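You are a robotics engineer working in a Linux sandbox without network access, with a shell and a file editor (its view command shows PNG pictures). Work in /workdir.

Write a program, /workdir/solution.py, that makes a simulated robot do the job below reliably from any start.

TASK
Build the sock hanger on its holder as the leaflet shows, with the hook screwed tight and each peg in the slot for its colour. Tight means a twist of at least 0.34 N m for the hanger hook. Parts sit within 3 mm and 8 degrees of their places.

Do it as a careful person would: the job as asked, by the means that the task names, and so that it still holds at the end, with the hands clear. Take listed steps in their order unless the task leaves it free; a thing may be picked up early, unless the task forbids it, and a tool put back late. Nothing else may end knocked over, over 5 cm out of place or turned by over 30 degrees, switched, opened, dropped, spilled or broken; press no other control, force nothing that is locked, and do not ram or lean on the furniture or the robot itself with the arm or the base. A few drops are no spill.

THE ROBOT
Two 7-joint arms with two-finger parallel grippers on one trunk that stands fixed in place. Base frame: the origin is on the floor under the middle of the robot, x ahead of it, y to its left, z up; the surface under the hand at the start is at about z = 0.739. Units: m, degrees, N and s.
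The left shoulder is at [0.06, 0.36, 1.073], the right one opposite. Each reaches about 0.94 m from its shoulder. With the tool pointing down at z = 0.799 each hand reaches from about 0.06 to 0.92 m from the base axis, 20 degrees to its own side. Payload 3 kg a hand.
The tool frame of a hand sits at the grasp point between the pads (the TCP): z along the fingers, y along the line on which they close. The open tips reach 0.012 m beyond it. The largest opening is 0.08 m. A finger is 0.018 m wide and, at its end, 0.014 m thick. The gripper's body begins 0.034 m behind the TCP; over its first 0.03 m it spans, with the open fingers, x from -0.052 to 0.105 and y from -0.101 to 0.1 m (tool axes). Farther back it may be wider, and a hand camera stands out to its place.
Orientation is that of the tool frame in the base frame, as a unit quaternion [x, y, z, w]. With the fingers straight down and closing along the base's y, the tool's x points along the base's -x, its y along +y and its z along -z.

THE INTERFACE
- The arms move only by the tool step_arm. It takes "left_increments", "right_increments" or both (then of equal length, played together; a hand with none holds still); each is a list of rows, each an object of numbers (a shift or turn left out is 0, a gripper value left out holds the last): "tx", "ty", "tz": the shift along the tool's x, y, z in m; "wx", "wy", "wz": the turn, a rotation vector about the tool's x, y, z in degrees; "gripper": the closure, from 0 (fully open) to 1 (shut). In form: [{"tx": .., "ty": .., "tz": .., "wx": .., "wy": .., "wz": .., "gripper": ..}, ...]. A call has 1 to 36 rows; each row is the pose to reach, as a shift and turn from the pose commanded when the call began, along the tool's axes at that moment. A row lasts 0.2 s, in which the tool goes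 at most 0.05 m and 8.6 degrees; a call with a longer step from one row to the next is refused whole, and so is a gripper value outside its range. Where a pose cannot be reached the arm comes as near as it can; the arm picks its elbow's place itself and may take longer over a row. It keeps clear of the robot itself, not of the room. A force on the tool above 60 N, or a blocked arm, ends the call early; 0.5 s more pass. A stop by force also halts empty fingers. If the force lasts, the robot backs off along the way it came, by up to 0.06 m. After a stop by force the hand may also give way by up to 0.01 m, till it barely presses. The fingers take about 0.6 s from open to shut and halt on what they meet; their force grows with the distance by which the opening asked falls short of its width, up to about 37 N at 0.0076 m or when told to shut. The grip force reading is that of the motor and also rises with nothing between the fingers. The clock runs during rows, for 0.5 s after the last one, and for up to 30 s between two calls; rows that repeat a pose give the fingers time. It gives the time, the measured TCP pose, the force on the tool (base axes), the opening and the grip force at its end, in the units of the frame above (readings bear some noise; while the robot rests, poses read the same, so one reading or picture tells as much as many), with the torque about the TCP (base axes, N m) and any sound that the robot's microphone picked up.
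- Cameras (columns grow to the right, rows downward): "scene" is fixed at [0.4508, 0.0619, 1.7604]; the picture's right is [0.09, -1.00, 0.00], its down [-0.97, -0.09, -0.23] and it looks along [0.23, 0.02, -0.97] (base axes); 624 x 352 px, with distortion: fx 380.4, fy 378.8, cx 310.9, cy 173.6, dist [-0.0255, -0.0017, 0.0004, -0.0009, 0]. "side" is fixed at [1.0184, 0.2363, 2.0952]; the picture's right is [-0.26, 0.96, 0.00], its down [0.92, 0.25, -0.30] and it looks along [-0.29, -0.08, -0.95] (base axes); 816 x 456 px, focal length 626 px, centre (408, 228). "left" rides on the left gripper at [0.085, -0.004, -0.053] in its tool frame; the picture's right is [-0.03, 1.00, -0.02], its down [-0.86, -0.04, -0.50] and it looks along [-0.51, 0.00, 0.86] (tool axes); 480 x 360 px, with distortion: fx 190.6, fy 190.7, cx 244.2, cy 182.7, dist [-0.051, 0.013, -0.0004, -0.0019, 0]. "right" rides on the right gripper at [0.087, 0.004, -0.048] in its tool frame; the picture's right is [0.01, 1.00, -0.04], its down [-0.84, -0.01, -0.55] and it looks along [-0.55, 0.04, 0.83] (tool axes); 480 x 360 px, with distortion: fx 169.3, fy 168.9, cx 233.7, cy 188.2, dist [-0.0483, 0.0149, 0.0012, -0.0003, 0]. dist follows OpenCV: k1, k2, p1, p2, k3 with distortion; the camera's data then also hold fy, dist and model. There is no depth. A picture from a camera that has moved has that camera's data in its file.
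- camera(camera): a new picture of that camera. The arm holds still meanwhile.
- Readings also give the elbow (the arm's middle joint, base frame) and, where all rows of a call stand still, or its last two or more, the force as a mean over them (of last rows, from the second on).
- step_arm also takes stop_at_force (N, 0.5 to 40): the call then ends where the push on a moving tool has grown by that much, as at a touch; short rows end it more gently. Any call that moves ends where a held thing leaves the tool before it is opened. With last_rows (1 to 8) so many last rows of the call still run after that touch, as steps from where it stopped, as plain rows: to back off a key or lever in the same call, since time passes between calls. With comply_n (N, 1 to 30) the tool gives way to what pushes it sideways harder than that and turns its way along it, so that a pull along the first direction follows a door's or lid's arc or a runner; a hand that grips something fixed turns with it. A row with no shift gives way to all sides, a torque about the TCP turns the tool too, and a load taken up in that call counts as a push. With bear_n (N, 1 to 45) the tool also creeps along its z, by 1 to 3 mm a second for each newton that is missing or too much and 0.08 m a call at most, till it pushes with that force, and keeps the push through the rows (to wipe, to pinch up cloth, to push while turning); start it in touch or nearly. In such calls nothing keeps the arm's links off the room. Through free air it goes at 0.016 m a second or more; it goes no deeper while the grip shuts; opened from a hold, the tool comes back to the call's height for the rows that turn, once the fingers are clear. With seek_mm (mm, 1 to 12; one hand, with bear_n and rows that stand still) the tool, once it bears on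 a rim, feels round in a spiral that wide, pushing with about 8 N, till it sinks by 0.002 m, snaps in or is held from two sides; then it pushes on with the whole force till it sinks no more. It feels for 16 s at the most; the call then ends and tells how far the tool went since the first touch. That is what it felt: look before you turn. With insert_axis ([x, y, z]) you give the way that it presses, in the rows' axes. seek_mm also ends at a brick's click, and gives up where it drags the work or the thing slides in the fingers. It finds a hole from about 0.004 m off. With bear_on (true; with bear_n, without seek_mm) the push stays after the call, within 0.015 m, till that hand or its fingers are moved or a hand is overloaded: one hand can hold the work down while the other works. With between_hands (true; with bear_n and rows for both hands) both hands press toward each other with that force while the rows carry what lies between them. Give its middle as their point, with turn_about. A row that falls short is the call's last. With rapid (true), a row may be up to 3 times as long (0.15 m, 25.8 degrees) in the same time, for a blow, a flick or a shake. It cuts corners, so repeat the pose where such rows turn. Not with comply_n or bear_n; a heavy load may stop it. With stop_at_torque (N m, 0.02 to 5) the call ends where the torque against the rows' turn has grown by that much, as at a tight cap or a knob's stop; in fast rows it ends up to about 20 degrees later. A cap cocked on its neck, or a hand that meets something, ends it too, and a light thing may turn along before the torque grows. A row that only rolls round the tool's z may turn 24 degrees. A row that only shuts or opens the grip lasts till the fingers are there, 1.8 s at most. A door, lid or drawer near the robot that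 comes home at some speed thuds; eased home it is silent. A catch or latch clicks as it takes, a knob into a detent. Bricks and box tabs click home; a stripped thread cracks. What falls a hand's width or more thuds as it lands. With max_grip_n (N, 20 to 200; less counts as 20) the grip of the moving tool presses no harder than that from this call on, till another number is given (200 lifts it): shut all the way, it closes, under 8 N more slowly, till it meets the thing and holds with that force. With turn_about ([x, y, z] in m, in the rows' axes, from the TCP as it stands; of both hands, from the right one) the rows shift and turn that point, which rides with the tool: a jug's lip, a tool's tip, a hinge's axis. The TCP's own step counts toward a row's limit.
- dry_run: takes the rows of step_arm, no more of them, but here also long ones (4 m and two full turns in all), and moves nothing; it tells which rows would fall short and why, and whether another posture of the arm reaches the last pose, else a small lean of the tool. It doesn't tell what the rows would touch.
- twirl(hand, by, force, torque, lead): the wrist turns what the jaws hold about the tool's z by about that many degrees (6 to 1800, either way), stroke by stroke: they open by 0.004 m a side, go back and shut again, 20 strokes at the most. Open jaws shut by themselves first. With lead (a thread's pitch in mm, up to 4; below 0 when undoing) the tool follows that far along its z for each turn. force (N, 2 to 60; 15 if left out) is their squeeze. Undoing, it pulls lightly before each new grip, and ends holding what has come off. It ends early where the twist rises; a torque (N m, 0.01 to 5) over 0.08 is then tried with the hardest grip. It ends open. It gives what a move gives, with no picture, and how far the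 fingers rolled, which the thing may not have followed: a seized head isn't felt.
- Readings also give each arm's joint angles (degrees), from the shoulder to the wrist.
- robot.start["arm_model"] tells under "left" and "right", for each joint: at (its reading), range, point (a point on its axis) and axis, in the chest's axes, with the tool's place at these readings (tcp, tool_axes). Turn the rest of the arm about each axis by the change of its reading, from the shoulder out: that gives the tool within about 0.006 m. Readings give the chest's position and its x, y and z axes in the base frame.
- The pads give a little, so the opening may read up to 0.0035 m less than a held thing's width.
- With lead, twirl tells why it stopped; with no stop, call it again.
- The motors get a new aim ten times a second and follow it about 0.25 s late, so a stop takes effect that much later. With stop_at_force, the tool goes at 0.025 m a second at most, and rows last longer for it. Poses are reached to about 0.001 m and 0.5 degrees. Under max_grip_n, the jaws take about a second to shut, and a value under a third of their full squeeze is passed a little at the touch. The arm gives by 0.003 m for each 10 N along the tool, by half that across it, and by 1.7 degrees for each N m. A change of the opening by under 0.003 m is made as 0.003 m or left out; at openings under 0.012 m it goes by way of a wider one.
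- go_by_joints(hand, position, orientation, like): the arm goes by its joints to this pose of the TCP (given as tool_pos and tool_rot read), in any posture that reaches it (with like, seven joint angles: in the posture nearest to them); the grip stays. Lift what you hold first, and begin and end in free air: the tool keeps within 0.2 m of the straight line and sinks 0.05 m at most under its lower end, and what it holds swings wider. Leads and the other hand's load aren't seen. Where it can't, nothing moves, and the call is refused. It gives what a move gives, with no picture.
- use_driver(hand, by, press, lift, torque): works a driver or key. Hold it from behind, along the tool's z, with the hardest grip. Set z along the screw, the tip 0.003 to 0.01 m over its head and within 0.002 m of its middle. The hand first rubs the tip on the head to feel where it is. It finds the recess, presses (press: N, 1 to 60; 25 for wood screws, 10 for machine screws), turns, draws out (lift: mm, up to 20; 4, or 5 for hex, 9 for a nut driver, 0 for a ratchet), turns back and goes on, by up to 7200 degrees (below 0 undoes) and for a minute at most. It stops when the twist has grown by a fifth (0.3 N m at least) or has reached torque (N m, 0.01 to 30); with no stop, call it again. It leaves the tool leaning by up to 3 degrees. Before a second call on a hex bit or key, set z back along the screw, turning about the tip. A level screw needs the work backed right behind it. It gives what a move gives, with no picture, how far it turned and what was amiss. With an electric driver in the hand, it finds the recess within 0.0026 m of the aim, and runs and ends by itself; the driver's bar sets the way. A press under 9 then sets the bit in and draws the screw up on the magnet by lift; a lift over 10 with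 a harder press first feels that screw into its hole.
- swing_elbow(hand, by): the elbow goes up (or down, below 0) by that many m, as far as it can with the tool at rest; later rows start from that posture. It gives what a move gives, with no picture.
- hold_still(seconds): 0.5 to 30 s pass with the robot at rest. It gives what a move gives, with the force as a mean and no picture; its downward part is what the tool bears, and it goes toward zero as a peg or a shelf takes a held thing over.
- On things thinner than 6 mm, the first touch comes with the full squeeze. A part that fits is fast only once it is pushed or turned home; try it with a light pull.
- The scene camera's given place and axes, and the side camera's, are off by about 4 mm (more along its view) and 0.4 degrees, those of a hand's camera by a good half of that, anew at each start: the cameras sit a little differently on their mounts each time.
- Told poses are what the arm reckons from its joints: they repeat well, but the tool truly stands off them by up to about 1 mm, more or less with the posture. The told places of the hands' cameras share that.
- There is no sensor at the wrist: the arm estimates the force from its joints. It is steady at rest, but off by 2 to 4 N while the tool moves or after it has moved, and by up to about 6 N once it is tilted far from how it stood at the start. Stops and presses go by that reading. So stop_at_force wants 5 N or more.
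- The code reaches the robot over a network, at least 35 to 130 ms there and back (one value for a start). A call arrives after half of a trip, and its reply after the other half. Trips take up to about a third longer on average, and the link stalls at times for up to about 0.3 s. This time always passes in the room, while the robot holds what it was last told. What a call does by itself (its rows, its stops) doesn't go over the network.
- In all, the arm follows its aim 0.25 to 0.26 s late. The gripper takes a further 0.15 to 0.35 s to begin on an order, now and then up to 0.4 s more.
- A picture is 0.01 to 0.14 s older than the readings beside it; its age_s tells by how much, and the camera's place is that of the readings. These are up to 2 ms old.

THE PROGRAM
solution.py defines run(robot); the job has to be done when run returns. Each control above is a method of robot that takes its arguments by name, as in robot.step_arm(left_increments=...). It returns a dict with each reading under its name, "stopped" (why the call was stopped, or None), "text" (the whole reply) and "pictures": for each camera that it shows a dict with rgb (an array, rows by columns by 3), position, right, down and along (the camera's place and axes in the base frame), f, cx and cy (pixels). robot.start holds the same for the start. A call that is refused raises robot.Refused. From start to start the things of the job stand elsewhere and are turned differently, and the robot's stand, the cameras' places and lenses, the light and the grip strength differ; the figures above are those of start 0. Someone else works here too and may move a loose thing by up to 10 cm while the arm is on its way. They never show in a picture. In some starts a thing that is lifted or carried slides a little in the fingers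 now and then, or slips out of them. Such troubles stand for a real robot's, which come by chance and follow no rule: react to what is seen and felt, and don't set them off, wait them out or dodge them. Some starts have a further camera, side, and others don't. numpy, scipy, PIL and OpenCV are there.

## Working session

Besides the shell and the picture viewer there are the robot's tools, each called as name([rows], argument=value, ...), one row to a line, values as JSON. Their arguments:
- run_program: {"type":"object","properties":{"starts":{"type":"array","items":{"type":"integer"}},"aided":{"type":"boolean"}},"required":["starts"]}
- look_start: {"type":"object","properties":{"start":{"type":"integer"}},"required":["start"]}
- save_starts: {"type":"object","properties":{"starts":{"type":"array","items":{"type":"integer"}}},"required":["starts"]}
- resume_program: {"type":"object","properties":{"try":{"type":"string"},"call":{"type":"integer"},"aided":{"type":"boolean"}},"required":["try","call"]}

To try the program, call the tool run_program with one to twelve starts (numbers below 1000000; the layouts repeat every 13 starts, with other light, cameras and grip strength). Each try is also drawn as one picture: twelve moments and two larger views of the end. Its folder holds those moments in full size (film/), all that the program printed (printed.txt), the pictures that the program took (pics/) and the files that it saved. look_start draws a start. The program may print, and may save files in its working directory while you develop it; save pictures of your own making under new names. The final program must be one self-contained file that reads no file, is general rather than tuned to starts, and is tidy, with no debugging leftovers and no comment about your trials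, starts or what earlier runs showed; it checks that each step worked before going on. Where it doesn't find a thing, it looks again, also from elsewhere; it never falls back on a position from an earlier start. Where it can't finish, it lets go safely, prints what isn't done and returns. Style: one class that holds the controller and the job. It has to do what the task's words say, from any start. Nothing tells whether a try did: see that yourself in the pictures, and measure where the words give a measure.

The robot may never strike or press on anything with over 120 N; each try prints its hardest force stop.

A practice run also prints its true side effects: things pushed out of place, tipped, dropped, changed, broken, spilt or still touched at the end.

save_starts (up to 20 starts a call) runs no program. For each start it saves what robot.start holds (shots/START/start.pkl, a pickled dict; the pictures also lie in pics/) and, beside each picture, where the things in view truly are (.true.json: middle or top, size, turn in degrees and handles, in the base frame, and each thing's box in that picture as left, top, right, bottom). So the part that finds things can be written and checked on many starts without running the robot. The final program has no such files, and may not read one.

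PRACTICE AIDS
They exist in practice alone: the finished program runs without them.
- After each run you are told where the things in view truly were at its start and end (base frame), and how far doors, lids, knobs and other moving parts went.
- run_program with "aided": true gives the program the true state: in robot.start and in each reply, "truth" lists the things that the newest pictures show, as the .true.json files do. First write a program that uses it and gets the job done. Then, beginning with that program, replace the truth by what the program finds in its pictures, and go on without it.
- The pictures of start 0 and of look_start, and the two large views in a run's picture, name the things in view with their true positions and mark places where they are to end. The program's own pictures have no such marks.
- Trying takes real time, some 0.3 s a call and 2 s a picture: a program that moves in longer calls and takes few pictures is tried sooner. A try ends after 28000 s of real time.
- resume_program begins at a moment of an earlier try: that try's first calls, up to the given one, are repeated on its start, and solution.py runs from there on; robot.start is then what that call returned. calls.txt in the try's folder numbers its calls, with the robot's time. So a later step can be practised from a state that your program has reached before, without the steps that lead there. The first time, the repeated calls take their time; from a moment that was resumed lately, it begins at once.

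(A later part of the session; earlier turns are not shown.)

```bash
cd /workdir && cat dev/debug.py dev/drop.py dev/early.py dev/lib.py dev/mc.py; cat dev/st dev/ln
```

```text
# ======== DEV ONLY ========
import pickle, time, copy, traceback
np.set_printoptions(precision=4, suppress=True, linewidth=200)
_log = open("log.txt", "w"); _depth = [0]; _B = [None]; _n = [0]
def L(*a):
    print("  " * _depth[0] + " ".join(str(x) for x in a), file=_log, flush=True)
def ps(p):
    return "(%.1f %.1f %.1f|y%.1f t%.1f)" % (*(p[:3, 3] * 1000), heading(p[:3, 0]), min(angle_between(p[:3, 2], Z), 999))
def brief(x):
    if isinstance(x, np.ndarray): return ps(x) if x.shape == (4, 4) else (str(x) if x.size < 7 else "arr")
    if isinstance(x, Record):
        if hasattr(x, "rgb"): return "view%s" % getattr(x, "n", "")
        if hasattr(x, "name"): return x.name
        if hasattr(x, "depth"): return "station"
        if hasattr(x, "grip"): return "move[%.1f %s %s grip%s end%s final=%s]" % (x.cost, x.hand, brief(x.part), ps(x.grip), ps(pose_of(x.place) @ x.way), getattr(x.place, "name", "station"))
        if hasattr(x, "kind"): return "%s/%s%s" % (x.kind, getattr(x, "colour", ""), ps(x.pose))
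        return str({k: brief(v) for k, v in vars(x).items()})
    if isinstance(x, (list, tuple)): return "[" + ",".join(brief(y) for y in x) + "]" if len(x) < 7 and not (len(x) > 2 and hasattr(x[0], "kind")) else "[%d]" % len(x)
    if isinstance(x, float): return "%.4g" % x
    return str(x)
def wrap(name):
    f = getattr(HangerBuilder, name)
    def g(self, *a, **k):
        L(name, *[brief(x) for x in a], *["%s=%s" % (x, brief(y)) for x, y in k.items()]); _depth[0] += 1; t = time.process_time()
        try: r = f(self, *a, **k)
        finally: _depth[0] -= 1
        t = time.process_time() - t
        if r is not None or t > 2: L("=" + name, brief(r), "cpu%.1f" % t if t > 2 else "")
        return r
    setattr(HangerBuilder, name, g)
QUIET = set("loose_parts __init__ height_over push straighten tool opening play go rise others surroundings path_to arrived look plan hover with_pegs stations refit park grip holding free_parts built twist is_parked relax follow shows_colour taking_costs hemmed_in_by way_out rack_slots work build".split())
for _name, _f in list(vars(HangerBuilder).items()):
    if callable(_f) and _name not in QUIET: wrap(_name)
_look = HangerBuilder.look
def look(self, hand):
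    v = _look(self, hand); v.n = _n[0]; _n[0] += 1
    pickle.dump(dict(view=v, parts=self.parts, scale=self.scale, table=self.table, truth=self.robot.truth, state={k: x for k, x in vars(self).items() if k not in ("robot", "reading")}), open("v%03d.pkl" % v.n, "wb"))
    L("PIC", v.n, hand); return v
HangerBuilder.look = look
_fit = fit
def fit(body, views, scale, freedom, *a, **k):
    import sys
    p0 = body[0].pose.copy(); r = _fit(body, views, scale, freedom, *a, **k)
    _shares.append((r.share, r.count))
    if k.get("calibrate") and "self" in sys._getframe(1).f_locals:
        L("fit", body[0].kind, len(body), "share %.2f n%d" % (r.share, r.count), "d", (1000 * (body[0].pose - p0)[:3, 3]).round(1), rotation_of(body[0].pose @ inverse(p0)).round(1), ps(body[0].pose), true_of(body[0]))
        if k.get("calibrate"): L("scale %.4f" % r.scale, [((m[:3, 3] * 1000).round(1), rotation_of(m).round(2)) for m in _B[0].mounts.values()])
    return r
_shares = []
def said(name, part, p0):
    L(name, part.kind, "%.2f n%d /%d" % (*max(_shares), len(_shares)), "d", (1000 * (part.pose - p0)[:3, 3]).round(1), rotation_of(part.pose @ inverse(p0)).round(1), ps(part.pose), true_of(part))
_refit = HangerBuilder.refit
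def refit(self, body, *a, **k):
    p0 = body[0].pose.copy(); _shares.clear(); r = _refit(self, body, *a, **k); said("refit", body[0], p0); return r
HangerBuilder.refit = refit
_mh = measure_held
def measure_held(part, view, *a, **k):
    _shares.clear(); r = _mh(part, view, *a, **k); said("held", new_part(part.kind, view.tool @ r), part.pose); return r
def true_of(part):
    T = [x for x in _B[0].robot.truth or [] if part.kind in x["name"]]
    if not T: return ""
    c = _B[0].scale * model(part.kind).corners; c = apply(part.pose, (c.min(0) + c.max(0)) / 2)
    x = min(T, key=lambda x: np.linalg.norm(x["centre"] - c))
    return "TRUE d%s y%s t%s" % ((1000 * (x["centre"] - c)).round(1), x.get("yaw"), x.get("tilt"))
class Proxy:
    def __init__(s, r): s.r = r; s.start = r.start; s.Refused = r.Refused; s.truth = None; s.n = 0
    def __getattr__(s, name):
        def f(**k):
            d = getattr(s.r, name)(**k); s.n += 1
            if name == "camera": s.truth = d.get("truth"); return d
            if name == "dry_run": L("#%d dry" % s.n, d["text"][:150]); return d
            hs = [h for h in HANDS if h + "_increments" in k or k.get("hand") == h]
            for h in hs:
                rows = k.get(h + "_increments", [{}]); o = {a: b for a, b in k.items() if "increments" not in a}
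                L("#%d %s %s %dr" % (s.n, name if name != "step_arm" else "", h[0], len(rows)), "g%.0f" % (80 - 80 * rows[-1]["gripper"]) if "gripper" in rows[-1] else "", o or "",
                  (1000 * np.array(d[h + "_tool_pos"])).round(1), "F", d[h + "_ft_force"], "Tz", d[h + "_wrist_torque"][2], "w%.1f/%.0f" % (1000 * d[h + "_grip_width"], d[h + "_gripper_force"]),
                  "q", np.int32(d[h + "_joint angles"]), "t%.0f" % d["time_s"], ("STOP " + d["stopped"]) if d["stopped"] else "",
                  {a: b for a, b in d.items() if a not in s.start and "mean force" not in a and a != "truth" and "joints allow" not in a} or "")
            return d
        return f
def run(robot):
    b = _B[0] = HangerBuilder(Proxy(robot))
    try: b.work()
    except Exception: L(traceback.format_exc()); print(traceback.format_exc()[-200:])
def restore(self, run, n):
    d = pickle.load(open("/workdir/runs/%s/v%03d.pkl" % (run, n), "rb"))
    if "state" in d:
        self.__dict__.update(d["state"])
        for p in self.parts:
            if not hasattr(p, "carrier"): p.carrier = p.rack
        return
    v = d["view"]; self.parts, self.scale, self.table = d["parts"], d["scale"], d["table"]
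    self.mounts[v.hand][:] = v.mount; self.balances[v.hand][:] = v.balance; self.holder = self.parts[0]

# forced drops
_play = HangerBuilder.play; _pick = HangerBuilder.lift_out
_D = Record(rng=None, left=None, done=set())
def lift_out(self, move):
    if _D.rng is None: _D.rng = np.random.default_rng(int(1e6 * self.table) + SEED)
    _D.left = None
    if id(move.part) not in _D.done and _D.rng.random() < DROP.get(move.part.kind, 0):
        _D.left = int(_D.rng.integers(2, 16))
    _D.done.add(id(move.part))
    _pick(self, move)
def play(self, hand, poses, opening=None, **options):
    if self.load and _D.left is not None and not options:
        if len(poses) < _D.left:
            _D.left = max(1, _D.left - len(poses) - 2)
        else:
            k = _D.left; _D.left = None; some = poses[:k + 3]; rows = rows_for(self.aims[hand], some)
            g = float(np.clip(1 - (self.opening(hand) + 0.014) / 0.08, 0, 1))
            for r in rows[max(k - 2, 0):]: r["gripper"] = g
            self.reading = self.robot.step_arm(**{hand + "_increments": rows}); self.aims[hand] = some[-1]
            L("DROP", self.load.part.kind, self.load.part.colour)
            _play(self, hand, [self.aims[hand]], 0.0)
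            return False
    return _play(self, hand, poses, opening, **options)
HangerBuilder.play = play; HangerBuilder.lift_out = lift_out

_adv = HangerBuilder.advance
def advance(self, step):
    if step[0].kind == STOP_AT: raise RuntimeError("early")
    _adv(self, step)
HangerBuilder.advance = advance
_print = print
def print(*a, **k):
    _print(*([x[:70] for x in a] if not k else a), **k)
import glob,pickle,sys,os,json,time
sys.path.insert(0,'/workdir/dev')
for _f in sorted(glob.glob('/workdir/src/p*.py')): exec(compile(open(_f).read(),_f,'exec'))
np.set_printoptions(precision=4,suppress=True,linewidth=170)
def lview(f,mounts,opening=0.08):
    d=pickle.load(open(f,'rb')); r=d['r']
    st=pickle.load(open('/workdir/shots/%s/start.pkl'%f.split('_start')[1].split('/')[0],'rb'))
    v=make_view(d)
    for h in HANDS:
        if st['pictures'][h]['f']==d['f']:
            T=shift(st[h+'_tool_pos']); T[:3,:3]=Rotation.from_quat(st[h+'_tool_rot']).as_matrix()
            v=make_view(d,h,v.told@inverse(make_view(st['pictures'][h]).told)@T,opening,mounts.setdefault(h,np.eye(4)))
    v.r=r; v.name=f; return v
def overlay(v,parts,scale,zoom=3,crop=True,others=None,size=None):
    im=cv2.resize(v.rgb,None,fx=zoom,fy=zoom,interpolation=cv2.INTER_CUBIC); allp=[]
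    for p in parts:
        P,T,_=outline(p,v,scale,parts if others is None else others)
        if len(P)==0: continue
        o,s,_=find_edges(v,P,T,3); px=(project(v,P)[0]+0.5)*zoom-0.5; allp.append(px)
        for q,a,b in zip(px,o,s): cv2.circle(im,tuple(np.round(q).astype(int)),1,(0,255,0) if abs(a)<0.7 and b>3 else (255,0,0),-1)
    if crop and allp:
        px=np.vstack(allp); lo=np.maximum(px.min(0)-12*zoom,0).astype(int); hi=(px.max(0)+12*zoom).astype(int)
        im=im[lo[1]:hi[1],lo[0]:hi[0]]
    if size and max(im.shape[:2])>size: k=size/max(im.shape[:2]); im=cv2.resize(im,None,fx=k,fy=k,interpolation=cv2.INTER_AREA)
    return im[::-1,::-1].copy() if v.hand else im
def sheet(ims,f='/workdir/tmp/a.png',width=1600):
    rows=[[]]
    for i in ims:
        if rows[-1] and sum(j.shape[1]+3 for j in rows[-1])+i.shape[1]>width: rows.append([])
        rows[-1].append(i)
    rs=[]
    for r in rows:
        H=max(i.shape[0] for i in r); rs.append(np.hstack([np.pad(i,((0,H-i.shape[0]),(0,3),(0,0))) for i in r]))
    W=max(i.shape[1] for i in rs)
    cv2.imwrite(f,np.vstack([np.pad(i,((0,3),(0,W-i.shape[1]),(0,0))) for i in rs])[...,::-1])
def label(im,t):
    im=np.ascontiguousarray(im); cv2.putText(im,str(t),(3,13),0,0.42,(0,0,0),3); cv2.putText(im,str(t),(3,13),0,0.42,(255,255,0),1); return im
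def load(run,n):
    d=pickle.load(open(f'/workdir/runs/{run}/v{n:03d}.pkl','rb')); return Record(**d)
def survey_views(run,count=13):
    st=load(run,count+1).state
    V=[load(run,n).view for n in range(count)]
    for v in V: v.mount=st['mounts'][v.hand]; v.balance=st['balances'][v.hand]
    return V,Record(**st)
def builder(run,n=-1):
    if n<0: n+=len(glob.glob(f'/workdir/runs/{run}/v*.pkl'))
    d=load(run,n); b=HangerBuilder.__new__(HangerBuilder); b.__dict__.update(d.state); b.view=d.view; b.truth=d.truth; return b
def ps(p): return "(%.1f %.1f %.1f|y%.1f t%.1f)" % (*(p[:3, 3] * 1000), heading(p[:3, 0]), angle_between(p[:3, 2], Z))
def raw_view(run,n,b,opening=0.08):
    """a picture of a run without debug files, with mounts from builder b of the same start"""
    f=glob.glob(f'/workdir/runs/{run}/pics/{n:03d}_*.png')[0]; hand=f[:-4].split('_')[-1]
    d=json.load(open(f[:-4]+'.json')); d['rgb']=cv2.imread(f)[...,::-1].copy()
    v=make_view(d); ref=[x for x in b.refs if x.hand==hand][0]
    return make_view(d,hand,v.told@inverse(ref.told)@ref.tool,opening,b.mounts[hand],b.balances[hand])
"""mc.py KIND FIRST COUNT : can a dropped part be planned for?"""
from sim import *
RUNS='032_start65 032_start66 030_start2 029_start3 030_start4 030_start5 030_start6 030_start7 030_start34 028_start22 030_start10 030_start37 032_start64'.split()
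def dropped(seed):
    r=np.random.default_rng(seed); b=prepared(RUNS[seed%13]); b.seats=sum(b.lay_out(['yellow','blue','red']),[])
    n=r.integers(6,18); order=list(range(6))+list(6+r.permutation(4))+list(10+r.permutation(4))+list(14+r.permutation(4))
    for k in order[:n+1]:
        s=b.seats[k]; loose=[p for p in b.others(*[x.part for x in b.seats]) if (p.kind,p.colour)==(s.kind,s.colour)]
        p=loose[r.integers(len(loose))]
        if k==order[n]: break
        p.pose=pose_of(s); s.part=p; p.carrier=s.on.part if p.kind=='peg' else None
    a,c=p.pose[:3,3].copy(),pose_of(s)[:3,3]; p.carrier=None
    H=relief([x for x in b.parts if x.kind in('holder','rack','leaflet')],b.table,b.scale)[0]
    while True:
        at=a+r.uniform()*(c-a)+r.normal(0,.035,3); at[2]=b.table
        rest=[x for x in rests('peg') if abs(x[2,2])<.5]
        p.pose=shift(at)@turn(Z,r.uniform(0,360))@scaled(rest[r.integers(len(rest))],b.scale)
        if depth_in(H,apply(p.pose,b.scale*part_points('peg'))).max()<1*MM and depth_in(b.ground,at*(1,1,0))>0: break
    return b,p,s
if __name__=='__main__':
  for seed in (range(int(sys.argv[1]),int(sys.argv[1])+int(sys.argv[2])) if len(sys.argv)==3 else map(int,sys.argv[1:])):
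    b,p,s=dropped(seed); t=time.process_time()
    m=b.plan(p,[s])[0]
    print('%d:%s%.0f'%(seed,'~' if getattr(m,'rough',0) else '',m.cost),end=' ',flush=True)
#!/usr/bin/env python
"""st RUN... : one line story per run"""
import sys,re
for run in sys.argv[1:]:
    out=[]; pic=0
    for n,l in enumerate(open('/workdir/runs/%s/log.txt'%run.split('/')[-1])):
        l=l.strip()
        if l.startswith('PIC'): pic=l.split()[1]
        m=re.match(r'=next_move move\[([\d.]+) (\w)\w+ (\w+)/(\w+)\(.*?t([\d.]+)\).*final=(.*?)\]',l)
        if m: out.append('%s%s%.0f%s%s'%(m[3][:2],m[2].upper(),float(m[1]),'t%.0f'%float(m[5]) if float(m[5])>3 else '','>' if m[6]=='station' else ''))
        elif l.startswith('DROP'): out.append('DROP')
        elif 'left the tool' in l: out.append('SLIP')
        elif l.startswith('search'): out.append('S@%s'%pic)
        elif l.startswith('=search False'): out.append('LOST')
        elif re.match(r'=(pick|deliver|insert|sits|confirm|screw|square_up|travel) False',l): out.append('!%s:%d'%(l[1:4],n+1))
        elif re.match(r'(swing|push_home|feel_in|put_aside)',l): out.append(l[:4])
        elif 'Error' in l: out.append(l[:100])
    print(run[-8:],' '.join(out))
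#!/bin/bash
# ln RUN FROM TO [WIDTH]
sed -n "$2,$3p" runs/$1/log.txt | sed 's/{"[a-z]* joints allow[^}]*}//; s/  */ /g; s/stop_at_force/saf/; s/ q \[[^]]*\]//; s/stopped in row \([0-9]*\) ([a-z]* hand): the force on the tool changed.*/r\1 force/' | grep -v "=travel True\|=look_at\|^ *plan \|^ *confirm \|=confirm True\|^ *aim \|^ *let_go\|^ *insert \|^ *shows_colour\|=shows_colour T\|=reach_for T\|carry_out\|^ *pick \|^ *next_move\|=pick T\|^ *reach_for\|^ *press \|^ *sits \|^ *deliver\|^ *lift_out" | cut -c1-${4:-170}
```

```bash
cd /workdir && cat src/p5*.py && sed -n 1,70p src/p1*.py
```

```text
# ----------------------------------------------------------------- reach and clearance

def posture(hand, tools):
    """Roughly how an arm with its elbow up stands for each of the tool poses."""
    axes, shoulder = tools[..., :3, :3], SHOULDER * (1, SIDES[hand], 1)
    flange = tools[..., :3, 3] - WRIST_BACK * axes[..., 2]
    home = unit((shoulder - flange) * (1, 1, 0))
    offset = unit(np.einsum("...i,...ij->...j", home, axes) * (1, 1, 0))
    wrist = flange + WRIST_OFFSET * np.einsum("...ij,...j->...i", axes, offset)
    stretch = np.linalg.norm(shoulder - wrist, axis=-1)
    corner = np.arccos(np.clip((FOREARM ** 2 + stretch ** 2 - UPPER_ARM ** 2) / (2 * FOREARM * stretch), -1, 1))
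    rise = np.arcsin((shoulder - wrist)[..., 2] / stretch)
    slope = np.arctan2(-axes[..., 2, 2], -(home * axes[..., 2]).sum(-1))
    roll = SIDES[hand] * np.degrees(np.arctan2(offset[..., 1], offset[..., 0]))
    return Record(shoulder=shoulder, wrist=wrist, stretch=stretch, roll=wrapped(roll - ROLL_MIDDLE),
                  bend=np.degrees(slope - corner - rise) - 12,
                  sideways=np.degrees(np.arcsin(np.abs(np.cross(home, axes[..., 2])[..., 2]).clip(0, 1))))


def strain(hand, tools):
    """How awkward tool poses are for an arm; infinite where it can't take them."""
    arm = posture(hand, tools)
    lean = np.degrees(np.arccos(-tools[..., 2, 2].clip(-1, 1)))
    roll_left = ROLL_RANGE - np.abs(arm.roll) - 0.4 * arm.sideways
    cost = lean / 15 + 4 * ramp(arm.stretch, 0.685, 0.717) + ramp(roll_left, 90, 0) + 2 * ramp(arm.bend, 5, -30)
    return np.where((arm.stretch < 0.717) & (roll_left > 8) & (arm.bend > -30), cost, np.inf)


def route(hand, start, end, step=0.04, turn_step=8.0):
    """Tool poses from start to end along a line, turning the way round that the wrist can."""
    lean = angle_between(start[:3, 2], end[:3, 2])
    axis = unit(np.cross(Z, end[:3, 2] @ start[:3, :3]))
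    twist = heading((inverse(start @ turn(axis, lean)) @ end)[:3, 0])
    expected = SIDES[hand] * (posture(hand, start).roll - posture(hand, end).roll)
    twist = expected + wrapped(twist - expected)
    way = end[:3, 3] - start[:3, 3]
    count = int(max(np.linalg.norm(way) / step, np.hypot(lean, twist) / turn_step)) + 1
    return [shift(t * way) @ start @ turn(axis, t * lean) @ turn(Z, t * twist)
            for t in np.arange(1, count + 1) / count]


def rows_for(origin, poses):
    """The rows for step_arm; their rotation vectors run on beyond half a turn."""
    rows, last = [], np.zeros(3)
    for pose in poses:
        step = inverse(origin) @ pose
        vector = rotation_of(step)
        last = min((vector, vector - 360 * unit(vector)), key=lambda v: np.linalg.norm(v - last))
        rows.append(dict(zip(("tx", "ty", "tz", "wx", "wy", "wz"), np.r_[step[:3, 3], last].tolist())))
    return rows


def surface_points(boxes, spacing):
    points = []
    for low, high in boxes:
        steps = [np.linspace(a, b, int((b - a) / spacing) + 2) for a, b in zip(low, high)]
        grid = np.array(list(product(*steps)))
        points.append(grid[((grid == low) | (grid == high)).any(1)])
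    return np.vstack(points)


@lru_cache(maxsize=None)
def hand_points():
    """Points on a shut hand in its tool frame, how they move as it opens, and the room to keep under them."""
    fingers = surface_points(finger_boxes(0.01 * MM), 7 * MM)
    body = np.vstack([surface_points(MM * np.array(HAND_FRONT), 10 * MM),
                      surface_points(MM * np.array(HAND_BACK), 25 * MM)])
    points, counts = np.vstack([fingers, body]), (len(fingers), len(body))
    return points, np.sign(points[:, 1]) * np.repeat((0.5, 0), counts), MM * np.repeat((0.5, 5), counts)


@lru_cache(maxsize=None)
def part_points(kind):
    shape = model(kind)
    return np.vstack([shape.corners, shape.points[::3]])


def cells_of(points):
    return (points[..., :2] - AREA[0]) / MM


def relief(parts, table, scale):
    """Height maps of the table with the parts on it, which are widened by each of the margins."""
    heights = np.full(np.int32(cells_of(AREA[1])), table, np.float32)
    pieces = [piece for part in parts for piece in np.split(
        apply(part.pose, scale * model(part.kind).corners), model(part.kind).piece_ends)]
    for piece in sorted(pieces, key=lambda piece: piece[:, 2].max()):
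        hull = cv2.convexHull(np.int32(16 * cells_of(piece)[:, ::-1]))
        cv2.fillConvexPoly(heights, hull, piece[:, 2].max(), shift=4)
    maps = []
    for more in np.diff([0, *MARGIN_COSTS]):
        heights = cv2.dilate(heights, cv2.getStructuringElement(cv2.MORPH_ELLIPSE, (2 * int(more) + 1,) * 2))
        maps.append(heights)
    return np.array(maps)


def depth_in(heights, points):
    """How far points lie under a height map, or under each of several."""
    cells = np.int32(cells_of(points) + 0.5).clip(0, np.array(heights.shape[-2:]) - 1)
    return heights[..., cells[..., 0], cells[..., 1]] - points[..., 2]


def placed(poses, points):
    return points @ poses[:, :3, :3].transpose(0, 2, 1) + poses[:, None, :3, 3]


def hand_depth(tools, openings, heights, spacing=1):
    """How far the hand reaches under a height map at each tool pose."""
    points, spread, room = (values[::spacing] for values in hand_points())
    points = placed(tools, points) + spread[:, None] * np.reshape(openings, (-1, 1, 1)) * tools[:, None, :3, 1]
    return (depth_in(heights, points) + room).max(-1)


def lift_needed(hand, tools, openings, heights):
    """How far each tool pose has to go up for hand and forearm to clear a height map."""
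    arm = posture(hand, tools)
    disc = 0.035 * np.array(list(product(range(-2, 3), range(-2, 3), [-2])))
    forearm = [(arm.wrist + back * unit(arm.shoulder - arm.wrist))[:, None] + disc for back in (0.0, 0.13)]
    return np.maximum(hand_depth(tools, openings, heights), depth_in(heights, np.hstack(forearm)).max(-1))


def pose_costs(hand, tools, openings, maps):
    """The strain of tool poses plus a price for little room; infinite where they can't be taken."""
    costs, openings = np.full(len(tools), np.inf), np.broadcast_to(openings, len(tools))
    level = (np.abs(tools[:, 2, 1]) < 0.38) & (tools[:, 2, 2] < -0.2)
    costs[level] = np.maximum(strain(hand, tools[level]), strain(hand, shift(0.08 * Z) @ tools[level]))
    possible = np.flatnonzero(np.isfinite(costs))
    for first in range(0, len(possible), 40):
        some = possible[first:first + 40]
        touching = lift_needed(hand, tools[some], openings[some], maps) > 0
        costs[some] += np.where(touching.T, list(MARGIN_COSTS.values()), 0).max(1)
    return costs + 10 * np.abs(tools[:, 2, 1])


def way_free(part, scale, roofs, walls, centre):
    """The shift, away from the centre if it can be, that brings a part out from under other things, or None."""
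    points = apply(part.pose, scale * part_points(part.kind)) + DRAG_HEIGHT * Z
    outward = heading(points.mean(0) - centre)
    for length, angle in sorted(product(range(0, 150, 10), range(-120, 121, 15)), key=lambda way: way[0] + abs(way[1]) / 2):
        way = length * MM * turn(Z, outward + angle)[:3, 0]
        if depth_in(roofs, points + way).max() < 0:
            blocked = [np.sum(depth_in(walls, points + share * way) > 0) for share in np.linspace(0, 1, 20)]
            if max(blocked) == blocked[0]:
                return way + 4 * MM * unit(way)
    return None


# -------------------------------------------------------------------------------- grips

def faces_of(kind):
    """The sides from which a part can be taken, in mm.

    Each has a frame (z outward, y along the closing line), its height in that frame, the part's width,
    the slack of the open fingers, the places along x and the depths for the pads, and the tool's pitches.
    """
    s, wide = SIZE, range(-60, 61, 15)
    if kind == "hub":
        half = (s.hub_top - s.hub_bottom) / 2
        return [(turn(Z, yaw) @ shift((s.hub_top - half) * Z) @ turn(Y, side), s.hub / 2 if side % 180 else half,
                 s.hub, 16, (0,) if side % 180 else (0, -14, 14), (14, 8), wide)
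                for yaw, side in product(range(0, 360, 90), repeat=2) if yaw < 180]
    if kind == "arm":
        across = s.arm_top - s.arm_bottom, s.arm_width
        return [(shift((s.arm_top - across[0] / 2) * Z - 20 * X) @ turn(X, 90 * side), across[side % 2] / 2,
                 across[1 - side % 2], (15, 34)[side % 2], (-15, 20, 55) if side else range(-15, 76, 15), (13, 7.5),
                 wide if side else range(-60, 61, 10)) for side in range(4)]
    if kind == "hook":
        ring = shift(s.ring_at * Z)
        return ([(ring @ turn(Y, angle), s.ring, s.wire, 19, (0,), (13,), (-30, 0, 30)) for angle in range(-105, 121, 15)]
                + [(ring @ turn(Z, yaw) @ turn(Y, 90), s.wire / 2, 2 * s.ring + s.wire, 16, (0,), (13, 10, 8),
                    range(-40, 41, 5)) for yaw in (90, 270)])
    heads = [shift(s.head_height / 2 * Z) @ turn(Z, yaw) for yaw in range(0, 360, 15)]
    return ([(head, s.head_height / 2, s.head - 1, 9, (0,), (9.3,), range(-40, 41, 10)) for head in heads[:12]]
            + [(head @ turn(Y, 90), s.head / 2, s.head - 1, 12, (0,), (16.5,), range(-60, 61, 5)) for head in heads])


def grip_set(poses, widths, openings, prices):
    return Record(poses=np.array(poses), widths=np.array(widths), openings=np.array(openings), prices=np.array(prices))


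@lru_cache(maxsize=None)
def firm_grips(kind, scale):
    """The grips in which a part lies flat between the pads: tool poses in its frame, widths, openings and prices."""
    options, points = [], scale * part_points(kind)
    for frame, top, width, slack, places, depths, pitches in faces_of(kind):
        boxes = np.vstack([finger_boxes(MM * (scale * width + 3)), grown(MM * np.array(HAND_FRONT + HAND_BACK), 3 * MM)])
        for x, depth, yaw, pitch in product(places, depths, (0, 180), pitches):
            grip = scaled(frame, scale * MM) @ dipped(pointing_down(MM * (scale * (x * X + top * Z) - depth * Z), yaw, pitch))
            local = apply(inverse(grip), points)[:, None]
            if not ((local > boxes[:, 0]) & (local < boxes[:, 1])).all(-1).any():
                price = abs(x) / 20 + (depth < depths[0]) + 4 * (kind == "arm" and x < 0)
                options.append((grip, scale * MM * width, MM * (scale * width + slack), price))
    return grip_set(*zip(*options))


def rough_grips(part, scale, heights, count=300000):
    """Grips that only get some of a part between the pads, enough to bring it to a free spot; no width is known.

    They are drawn at random and sifted, with ever more points of the hand, for those that clear the part and a height map.
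    """
    random, spine = np.random.default_rng(0), apply(part.pose, scale * MM * np.array(SPINE[part.kind]))
    openings = MM * random.uniform(20, 78, count)
    on_pads = MM * random.uniform((-4, -12, 0), (4, 12, 8), (count, 3))
    turns = Rotation.from_euler("ZYX", random.uniform((0, 115, -21), (360, 245, 21), (count, 3)), degrees=True)
    tools = np.tile(np.eye(4), (count, 1, 1))
    tools[:, :3, :3], tools[:, :3, 3] = turns.as_matrix(), random.choice(spine, count) - turns.apply(on_pads)
    skews = tools[:, :3, 1] @ unit(spine[-1] - spine[0])
    levers = np.linalg.norm(tools[:, :3, 3] - part.pose[:3, 3], axis=1)
    prices = 20 * (openings + levers + skews ** 4) + np.abs(on_pads) @ (100, 200, 200)
    costs = prices + np.min([strain(hand, tools) for hand in HANDS], 0)
    kept = np.argsort(costs)[:np.isfinite(costs).sum()]
    heights = np.maximum(heights, relief([part], 0, scale)[1])
    for spacing in (131, 43, 13, 3):
        kept = kept[:3000 * spacing]
        kept = kept[hand_depth(tools[kept], openings[kept], heights, spacing) < 0]
    return grip_set(inverse(part.pose) @ tools[kept], np.nan * kept, openings[kept], prices[kept])


def dipped(tool):
    """The pose in which the lowest corner of the pads is as high as the given tool point."""
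    return shift(MM * (np.abs(tool[2, :3]) @ (9, 20, 12)) * Z) @ tool


def ways_in(kind):
    """The poses, in the frame of its place, in which a part may be let go; a peg may stand proud at first."""
    count = 12 if kind == "hook" else SYMMETRY[kind]
    heights = (0, 9 * MM, 14 * MM, PUSH_FIT_LENGTH) if kind == "peg" else (0,)
    return [shift(height * Z) @ turn(Z, 360 * n / count) for height in heights for n in range(count)]


def free_spots(part, maps, ground, centre, scale):
    """Poses on free spots of the table round the centre in which a part can be put down on its way."""
    room = cv2.distanceTransform(ground & (maps[0] < centre[2] + MM), cv2.DIST_L2, 3)
    spots = level_grid(centre[2], 0.01).reshape(-1, 3)
    merits = depth_in(room, spots * (1, 1, 0)).clip(0, 100) - 120 * np.linalg.norm(spots - centre, axis=1)
    poses, resting = [], ways_to_rest(part, scale)
    for hand in HANDS * 3:
        in_reach = np.linalg.norm((spots - SHOULDER * (1, SIDES[hand], 1))[:, :2], axis=1) < 0.73
        best = spots[np.where(in_reach, merits, -np.inf).argmax()]
        poses += [shift(best) @ turn(Z, yaw) @ pose for yaw, pose in product(range(0, 360, 30), resting)]
        merits[np.linalg.norm(spots - best, axis=1) < 0.1] = -np.inf
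    points = placed(np.array(poses), scale * part_points(part.kind))
    room_to_topple = 10 + 0.35 * (points[..., 2] - centre[2]) / MM
    return np.array(poses)[(depth_in(room, points * (1, 1, 0)) > room_to_topple).all(1)]


def ways_to_rest(part, scale):
    """Poses over the origin in which to put a part down: about as it lies, upright, and on the way to upright."""
    poses = [scaled(pose, scale) for pose in rests(part.kind)]
    nearest = min((twin for pose in poses for twin in twins(part.kind, pose)), key=lambda pose: tilt_between(pose, part.pose))
    if part.kind == "peg" or nearest[2, 2] > 0.999:
        return [nearest]
    return [nearest] + [pose for pose in poses if pose[2, 2] > 0.7 or part.kind != "hook" and abs(pose[2, 0]) > 0.999]


def ways_down(part, rest, scale):
    """The poses, in the frame of a resting pose, from which a part tips into it when let go."""
    corners, ups, ways = scale * model(part.kind).corners, [rest[2, :3]], []
    if 3 < tilt_between(rest, part.pose) < tilt_between(ways_to_rest(part, scale)[0], part.pose) + 1:
        ups.append(part.pose[2, :3])
    if part.kind == "hook" and rest[2, 2] > 0.999:
        ups += [apply(turn(Z, yaw) @ turn(Y, 30), Z) for yaw in range(0, 360, 90)]
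    for up in ups:
        pivot = corners[np.argmin(corners @ up)]
        tilt = turn(unit(np.cross(up, ups[0])), angle_between(up, ups[0]))
        ways.append(shift(pivot + np.min((corners - pivot) @ ups[0]) * ups[0]) @ tilt @ shift(-pivot))
    return ways


def lowest_of(part, scale):
    return apply(part.pose, scale * model(part.kind).corners)[:, 2].min()


def holding_costs(poses, grips, maps):
    """Costs by pose of the part, hand and grip."""
    return np.reshape([[pose_costs(hand, pose @ grips.poses, grips.openings, maps) + grips.prices / 2 for hand in HANDS]
                       for pose in poses], (len(poses), len(HANDS), len(grips.poses)))


def ending_costs(ends, grips, maps):
    """Holding costs for pairs of a place and a way in, plus a price for letting go short of the place."""
    costs = holding_costs([pose_of(place) @ way for place, way in ends], grips, maps)
    return costs + np.reshape([300 * np.linalg.norm(way[:3, 3]) for _, way in ends], (-1, 1, 1))


def fitting_costs(kind, ends, grips):
    """Pegs are best held from above and across their slot; the hook along its axis, for a long first stroke."""
    if kind != "hook":
        off_axis = np.linalg.norm(grips.poses[:, :2, 3], axis=1) > MM
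        return (kind == "peg") * (3 * REGRIP_COST * off_axis + 1.5 * np.abs(grips.poses[:, 0, 1]))
    tools = np.reshape([pose_of(place) @ way for place, way in ends], (-1, 1, 4, 4)) @ grips.poses
    costs = np.stack([np.abs(SIDES[hand] * posture(hand, tools).roll - 90) / 40 for hand in HANDS], 1)
    return np.where((grips.poses[:, 2, 2] < -0.999) & (np.abs(grips.poses[:, 0, 3]) < MM), costs, np.inf)


def new_place(local, on=None, depth=0.0, part=None, wants_push=False, **names):
    """Where a part goes: it sinks in by depth, at the pose local of the part that fills the place it is on."""
    return Record(local=local, on=on, depth=depth, part=part, wants_push=wants_push, **names)


def pose_of(place):
    if place.on is None:
        return place.local
    return (pose_of(place.on) if place.on.part is None else place.on.part.pose) @ place.local


def stand_in(seat):
    return new_part(seat.kind, pose_of(seat))


def onward_costs(goal_costs, stops, stop_costs):
    """For each stop, what the cheapest chain of moves from there to a goal costs."""
    first = {}
    taking = stop_costs[[first.setdefault(id(place), number) for number, (place, _) in enumerate(stops)]]
    onward = np.full(len(stops), np.inf)
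    for _ in range(4):
        ends = np.vstack([goal_costs, stop_costs + onward[:, None, None]])
        onward = (taking + ends.min(0)).min((1, 2)) + REGRIP_COST
    return onward


def cheapest_move(part, grips, ends, costs, rival=Record(cost=np.inf)):
    """The move with the least of the costs by end, hand and grip, unless the rival is as cheap."""
    if costs.min(initial=np.inf) >= rival.cost:
        return rival
    end, hand, grip = np.unravel_index(costs.argmin(), costs.shape)
    return Record(cost=costs.min(), part=part, hand=HANDS[hand], grip=grips.poses[grip], width=grips.widths[grip],
                  opening=grips.openings[grip], rough=np.isnan(grips.widths[grip]), place=ends[end][0], way=ends[end][1])


"""Builds the sock hanger on its holder: hub, four arms, hook and twelve pegs.

Poses are 4 x 4 matrices in the base frame, lengths are metres and angles degrees.
Every part has a small solid model. Its pose comes from fitting the model's edges to
pictures of the hand cameras; grips are chosen by reach and clearance.
"""
from contextlib import contextmanager, suppress
from functools import lru_cache
from itertools import permutations, product
from types import SimpleNamespace as Record

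import cv2
import numpy as np
from numpy.linalg import inv as inverse
from scipy import ndimage
from scipy.optimize import linear_sum_assignment
from scipy.spatial.transform import Rotation

HANDS = ("left", "right")
SIDES = {"left": 1, "right": -1}
X, Y, Z = np.eye(3)
MM = 0.001
FULL_OPENING = 0.08
PIXEL_OFFSET = 0.5
TABLE_HEIGHT = 0.739
TABLE_SIDES = np.array(list(product((-0.07, 0.2), (-0.57, 0.57), [0])))
AREA = np.array([[0.40, -0.70], [1.20, 0.76]])

SHOULDER = np.array([0.06, 0.36, 1.073])
UPPER_ARM, FOREARM, WRIST_OFFSET, WRIST_BACK = 0.3266, 0.3928, 0.088, 0.207
ROLL_MIDDLE, ROLL_RANGE = -45.0, 164.0

# Boxes round the gripper's body, its camera and the wrist, in mm in the tool frame.
HAND_FRONT = [((-19, -101, -50), (19, 101, -34)), ((-52, -28, -80), (-19, 28, -35)),
              ((62, -24, -80), (108, 24, -33))]
HAND_BACK = [((-26, -102, -75), (26, 102, -55)), ((-32, -104, -106), (32, 104, -75)),
             ((30, -24, -110), (108, 24, -80)), ((-52, -52, -250), (52, 52, -106))]
MARGIN_COSTS = {1: np.inf, 3: 6.0, 6: 2.0, 12: 0.7}
REGRIP_COST = 6.0
ROUGH_COST = 45.0
MOST_MOVES = 60
MOST_DEAD_ENDS = 4
DRAG_HEIGHT = 10 * MM
DROOP = 20.0
HANGER_LIFT = 0.09
CLEAR_HEIGHT = 0.14

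GIVE_PER_NEWTON = 0.45 * MM
PUSH_FIT_LENGTH = 27 * MM
PUSH_FIT_FORCE = 48.0
PROBES = MM * np.array([(0, 0), (0, 1.7), (0, -1.7), (0, 3.4), (0, -3.4), (7, 0), (-7, 0), (0, 5), (0, -5)])
SOCKET_PLAY = 2.85
THREAD_LEAD = 1.7 * MM
TIGHT_TWIST = 0.6
TIP_EDGE = MM * np.array([7, 0, 11.5])
CAMERA_IN_TOOL = np.array([0.085, 0.0, -0.05])
PARKED = np.array([0.55, 0.66, 1.06])
PARKED_JOINTS = [-31, 5, 0, 113, 0, 61, -31]
OVERVIEW = (("right", 0.62, -0.25), ("right", 0.60, 0.0), ("left", 0.62, 0.42), ("left", 0.62, 0.2), ("left", 0.60, 0.0))

# Sizes of the kit in mm; one common scale factor is measured at every start.
SIZE = Record(
    socket=41.63, socket_hole=27.79, socket_top=62.5, socket_depth=15.0,
    strip_width=28.37, strip_top=6.8,
    post_in=139.0, post_out=154.17, post_width=28.33, post_top=67.1,
    hub=51.63, hub_bottom=11.5, hub_top=29.45, spigot=26.8, stud=10.8, stud_top=53.0,
    hub_corner=4.34, hub_hole=10.1, hub_hole_at=17.12,
    arm_length=140.94, arm_width=21.07, arm_bottom=13.4, arm_top=22.55, foot=11.5,
    tenon=9.64, tenon_at=-64.73, arm_seat=17.15,
    slot_length=16.67, slot_width=10.81, slot_first=-22.82, slot_pitch=32.37,
```

```bash
cd /workdir && cat dev/sim.py dev/mc2.py dev/ed.py
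```

```text
"""teleport simulation of the planner: sim.py STEPS RUN... | sim.py STEPS rand FIRST COUNT"""
from lib import *
def prepared(run):
    N=len(glob.glob(f'/workdir/runs/{run}/v*.pkl'))
    for n in range(13,N):
        b=builder(run,n)
        if b.ground is not None: break
    b.ground=table_top(b.parts,b.holder.pose[:3,3],b.scale)
    return b
def random_layout(seed):
    r=np.random.default_rng(seed); U=r.uniform
    b=HangerBuilder.__new__(HangerBuilder); b.table=U(.728,.75); b.scale=U(.96,1.04); b.failed_moves=[]; b.lost=[]
    F=shift((U(.69,.75),U(-.11,.17),b.table))@turn(Z,U(-8,8))
    b.holder=new_part('holder',F@turn(Z,45+U(-8,8)))
    b.leaflet=new_part('leaflet',F@shift((U(.19,.3),U(0,.1),0))@turn(Z,U(-4,4))@turn(Y,30))
    b.parts=[b.holder,b.leaflet]
    def free(p,m=1):
        pts=apply(p.pose,b.scale*part_points(p.kind)); return depth_in(relief(b.parts,b.table,b.scale)[m],pts).max()<0.5*MM
    for dx,yaw in ((.11,U(-35,35)),(-.09,U(-15,15))):
        for k in range(99):
            p=new_part('rack',F@shift((dx+U(-.03,.03),U(-.29,-.19),0))@turn(Z,90+yaw))
            if free(p): break
        b.parts+=[p]+[new_part('peg',pl,c,p) for pl,c in zip(rack_places(p.pose,b.scale),r.permutation(list(PEG_TINTS)*2))]
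    for kind in ['hub','hook']+['arm']*4:
        rest=[x for x in rests(kind) if (x[2,2]>.999 if kind!='hook' else abs(x[2,0])>.9)]
        while True:
            p=new_part(kind,F@shift((U(-.19,.2),U(-.09,.44),0))@turn(Z,U(0,360))@scaled(rest[r.integers(len(rest))],b.scale),'white' if kind=='arm' else 'teal')
            if free(p,0) and apply(inverse(F)@p.pose,part_points(kind))[:,0].min()>-.21 and np.linalg.norm(middle_of(p,1)[:2]-SHOULDER[:2])<0.87: break
        b.parts.append(p)
    b.ground=np.zeros(np.int32(cells_of(AREA[1])),np.uint8)
    cv2.fillConvexPoly(b.ground,cv2.convexHull(np.int32(cells_of(apply(F,[(x,y,0) for x in (-.17,.3) for y in (-.58,.58)]))[:,::-1])),1)
    return b
def play(b,last=3,verbose=True):
    steps=b.lay_out(['yellow','blue','red']); b.seats=sum(steps,[]); out=[]; t=time.time(); ok=True
    for seats in steps[:last]:
        for _ in range(12):
            empty=[s for s in seats if s.part is None]
            if not empty: break
            m=b.next_move(empty)
            if m is None: break
            w=b.way_out(m.part,b.others(m.part)); m.part.pose=pose_of(m.place); m.part.carrier=None
            if m.place.on is not None:
                m.place.part=m.part
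                if m.part.kind=='peg': m.part.carrier=m.place.on.part
            out.append('%s%s%s%.0f%s'%(m.part.kind[:2],m.hand[0].upper(),'~' if m.rough else '',m.cost,('' if hasattr(m.place,'name') else '>')+('x' if w.any() else '')))
        if any(s.part is None for s in seats):
            ok=False; out.append('FAIL '+' '.join(ps(p.pose) for p in b.others(*[s.part for s in b.seats]) if p.kind in ('hub','arm','hook'))); break
    print(' '.join(out),'[%.0fs]'%(time.time()-t),flush=True); return ok
def topview(b,extra=(),tool=None,opening=0.03,t=''):
    h=relief(b.parts+list(extra),b.table,b.scale)[0]-b.table
    im=cv2.applyColorMap(np.uint8(np.clip(h/0.12,0,1)*255),cv2.COLORMAP_TURBO)[...,::-1].copy(); im[h<1e-3]=40; im[(h<1e-3)&(b.ground==0)]=0
    for s in (1,-1):
        for r in (796,880): cv2.circle(im,tuple(np.int32(cells_of(SHOULDER*(1,s,1))[::-1]).tolist()),r,(90,90,160))
    if tool is not None:
        p,sp,_=hand_points(); p=apply(tool,p+np.outer(sp*opening,Y))
        for c in np.int32(cells_of(p)): cv2.circle(im,(int(c[1]),int(c[0])),1,(255,255,255),-1)
    return label(cv2.resize(im[60:660][::-1,::-1],None,fx=.27,fy=.27,interpolation=cv2.INTER_AREA),t)
if __name__=='__main__':
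    if sys.argv[2]=='rand':
        for s in range(int(sys.argv[3]),int(sys.argv[3])+int(sys.argv[4])):
            print(s,end=' '); play(random_layout(s),int(sys.argv[1]))
    else:
        for run in sys.argv[2:]:
            print(run[-7:],end=' '); play(prepared(run),int(sys.argv[1]))
"""mc2.py FIRST COUNT : dropped peg, with the hanger on and off"""
from mc import *
def off(b,p):
    b.parts=b.others(*[s.part for s in b.seats])
res=[]
for seed in range(int(sys.argv[1]),int(sys.argv[1])+int(sys.argv[2])):
    b,p,s=dropped(seed); im=topview(b); out=[]
    for k in range(2):
        g=rough_grips(p,b.scale,b.surroundings(p)[0]); c=b.taking_costs(p,g); out.append(c.min(initial=np.inf))
        off(b,p)
    res.append((seed,out,im)); print(seed,np.round(out),end='; ',flush=True)
pickle.dump(res,open('/workdir/tmp/mc2_%s.pkl'%sys.argv[1],'wb'))
print('\n',np.isfinite([r[1] for r in res]).mean(0))
def sub(f,a,b,n=1):
    f='/workdir/src/'+f if '/' not in f else f
    s=open(f).read(); assert a in s,('missing',a[:60]); assert n==0 or s.count(a)==n,('count',s.count(a),a[:60]); open(f,'w').write(s.replace(a,b))
def between(f,a,b,new):
    f='/workdir/src/'+f if '/' not in f else f
    s=open(f).read(); i=s.index(a); j=s.index(b,i+1); open(f,'w').write(s[:i]+new+s[j:])
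G,S,V,F,P,J='p1_geom.py p2_shapes.py p3_vision.py p4_find.py p5_plan.py p6_job.py'.split()
```

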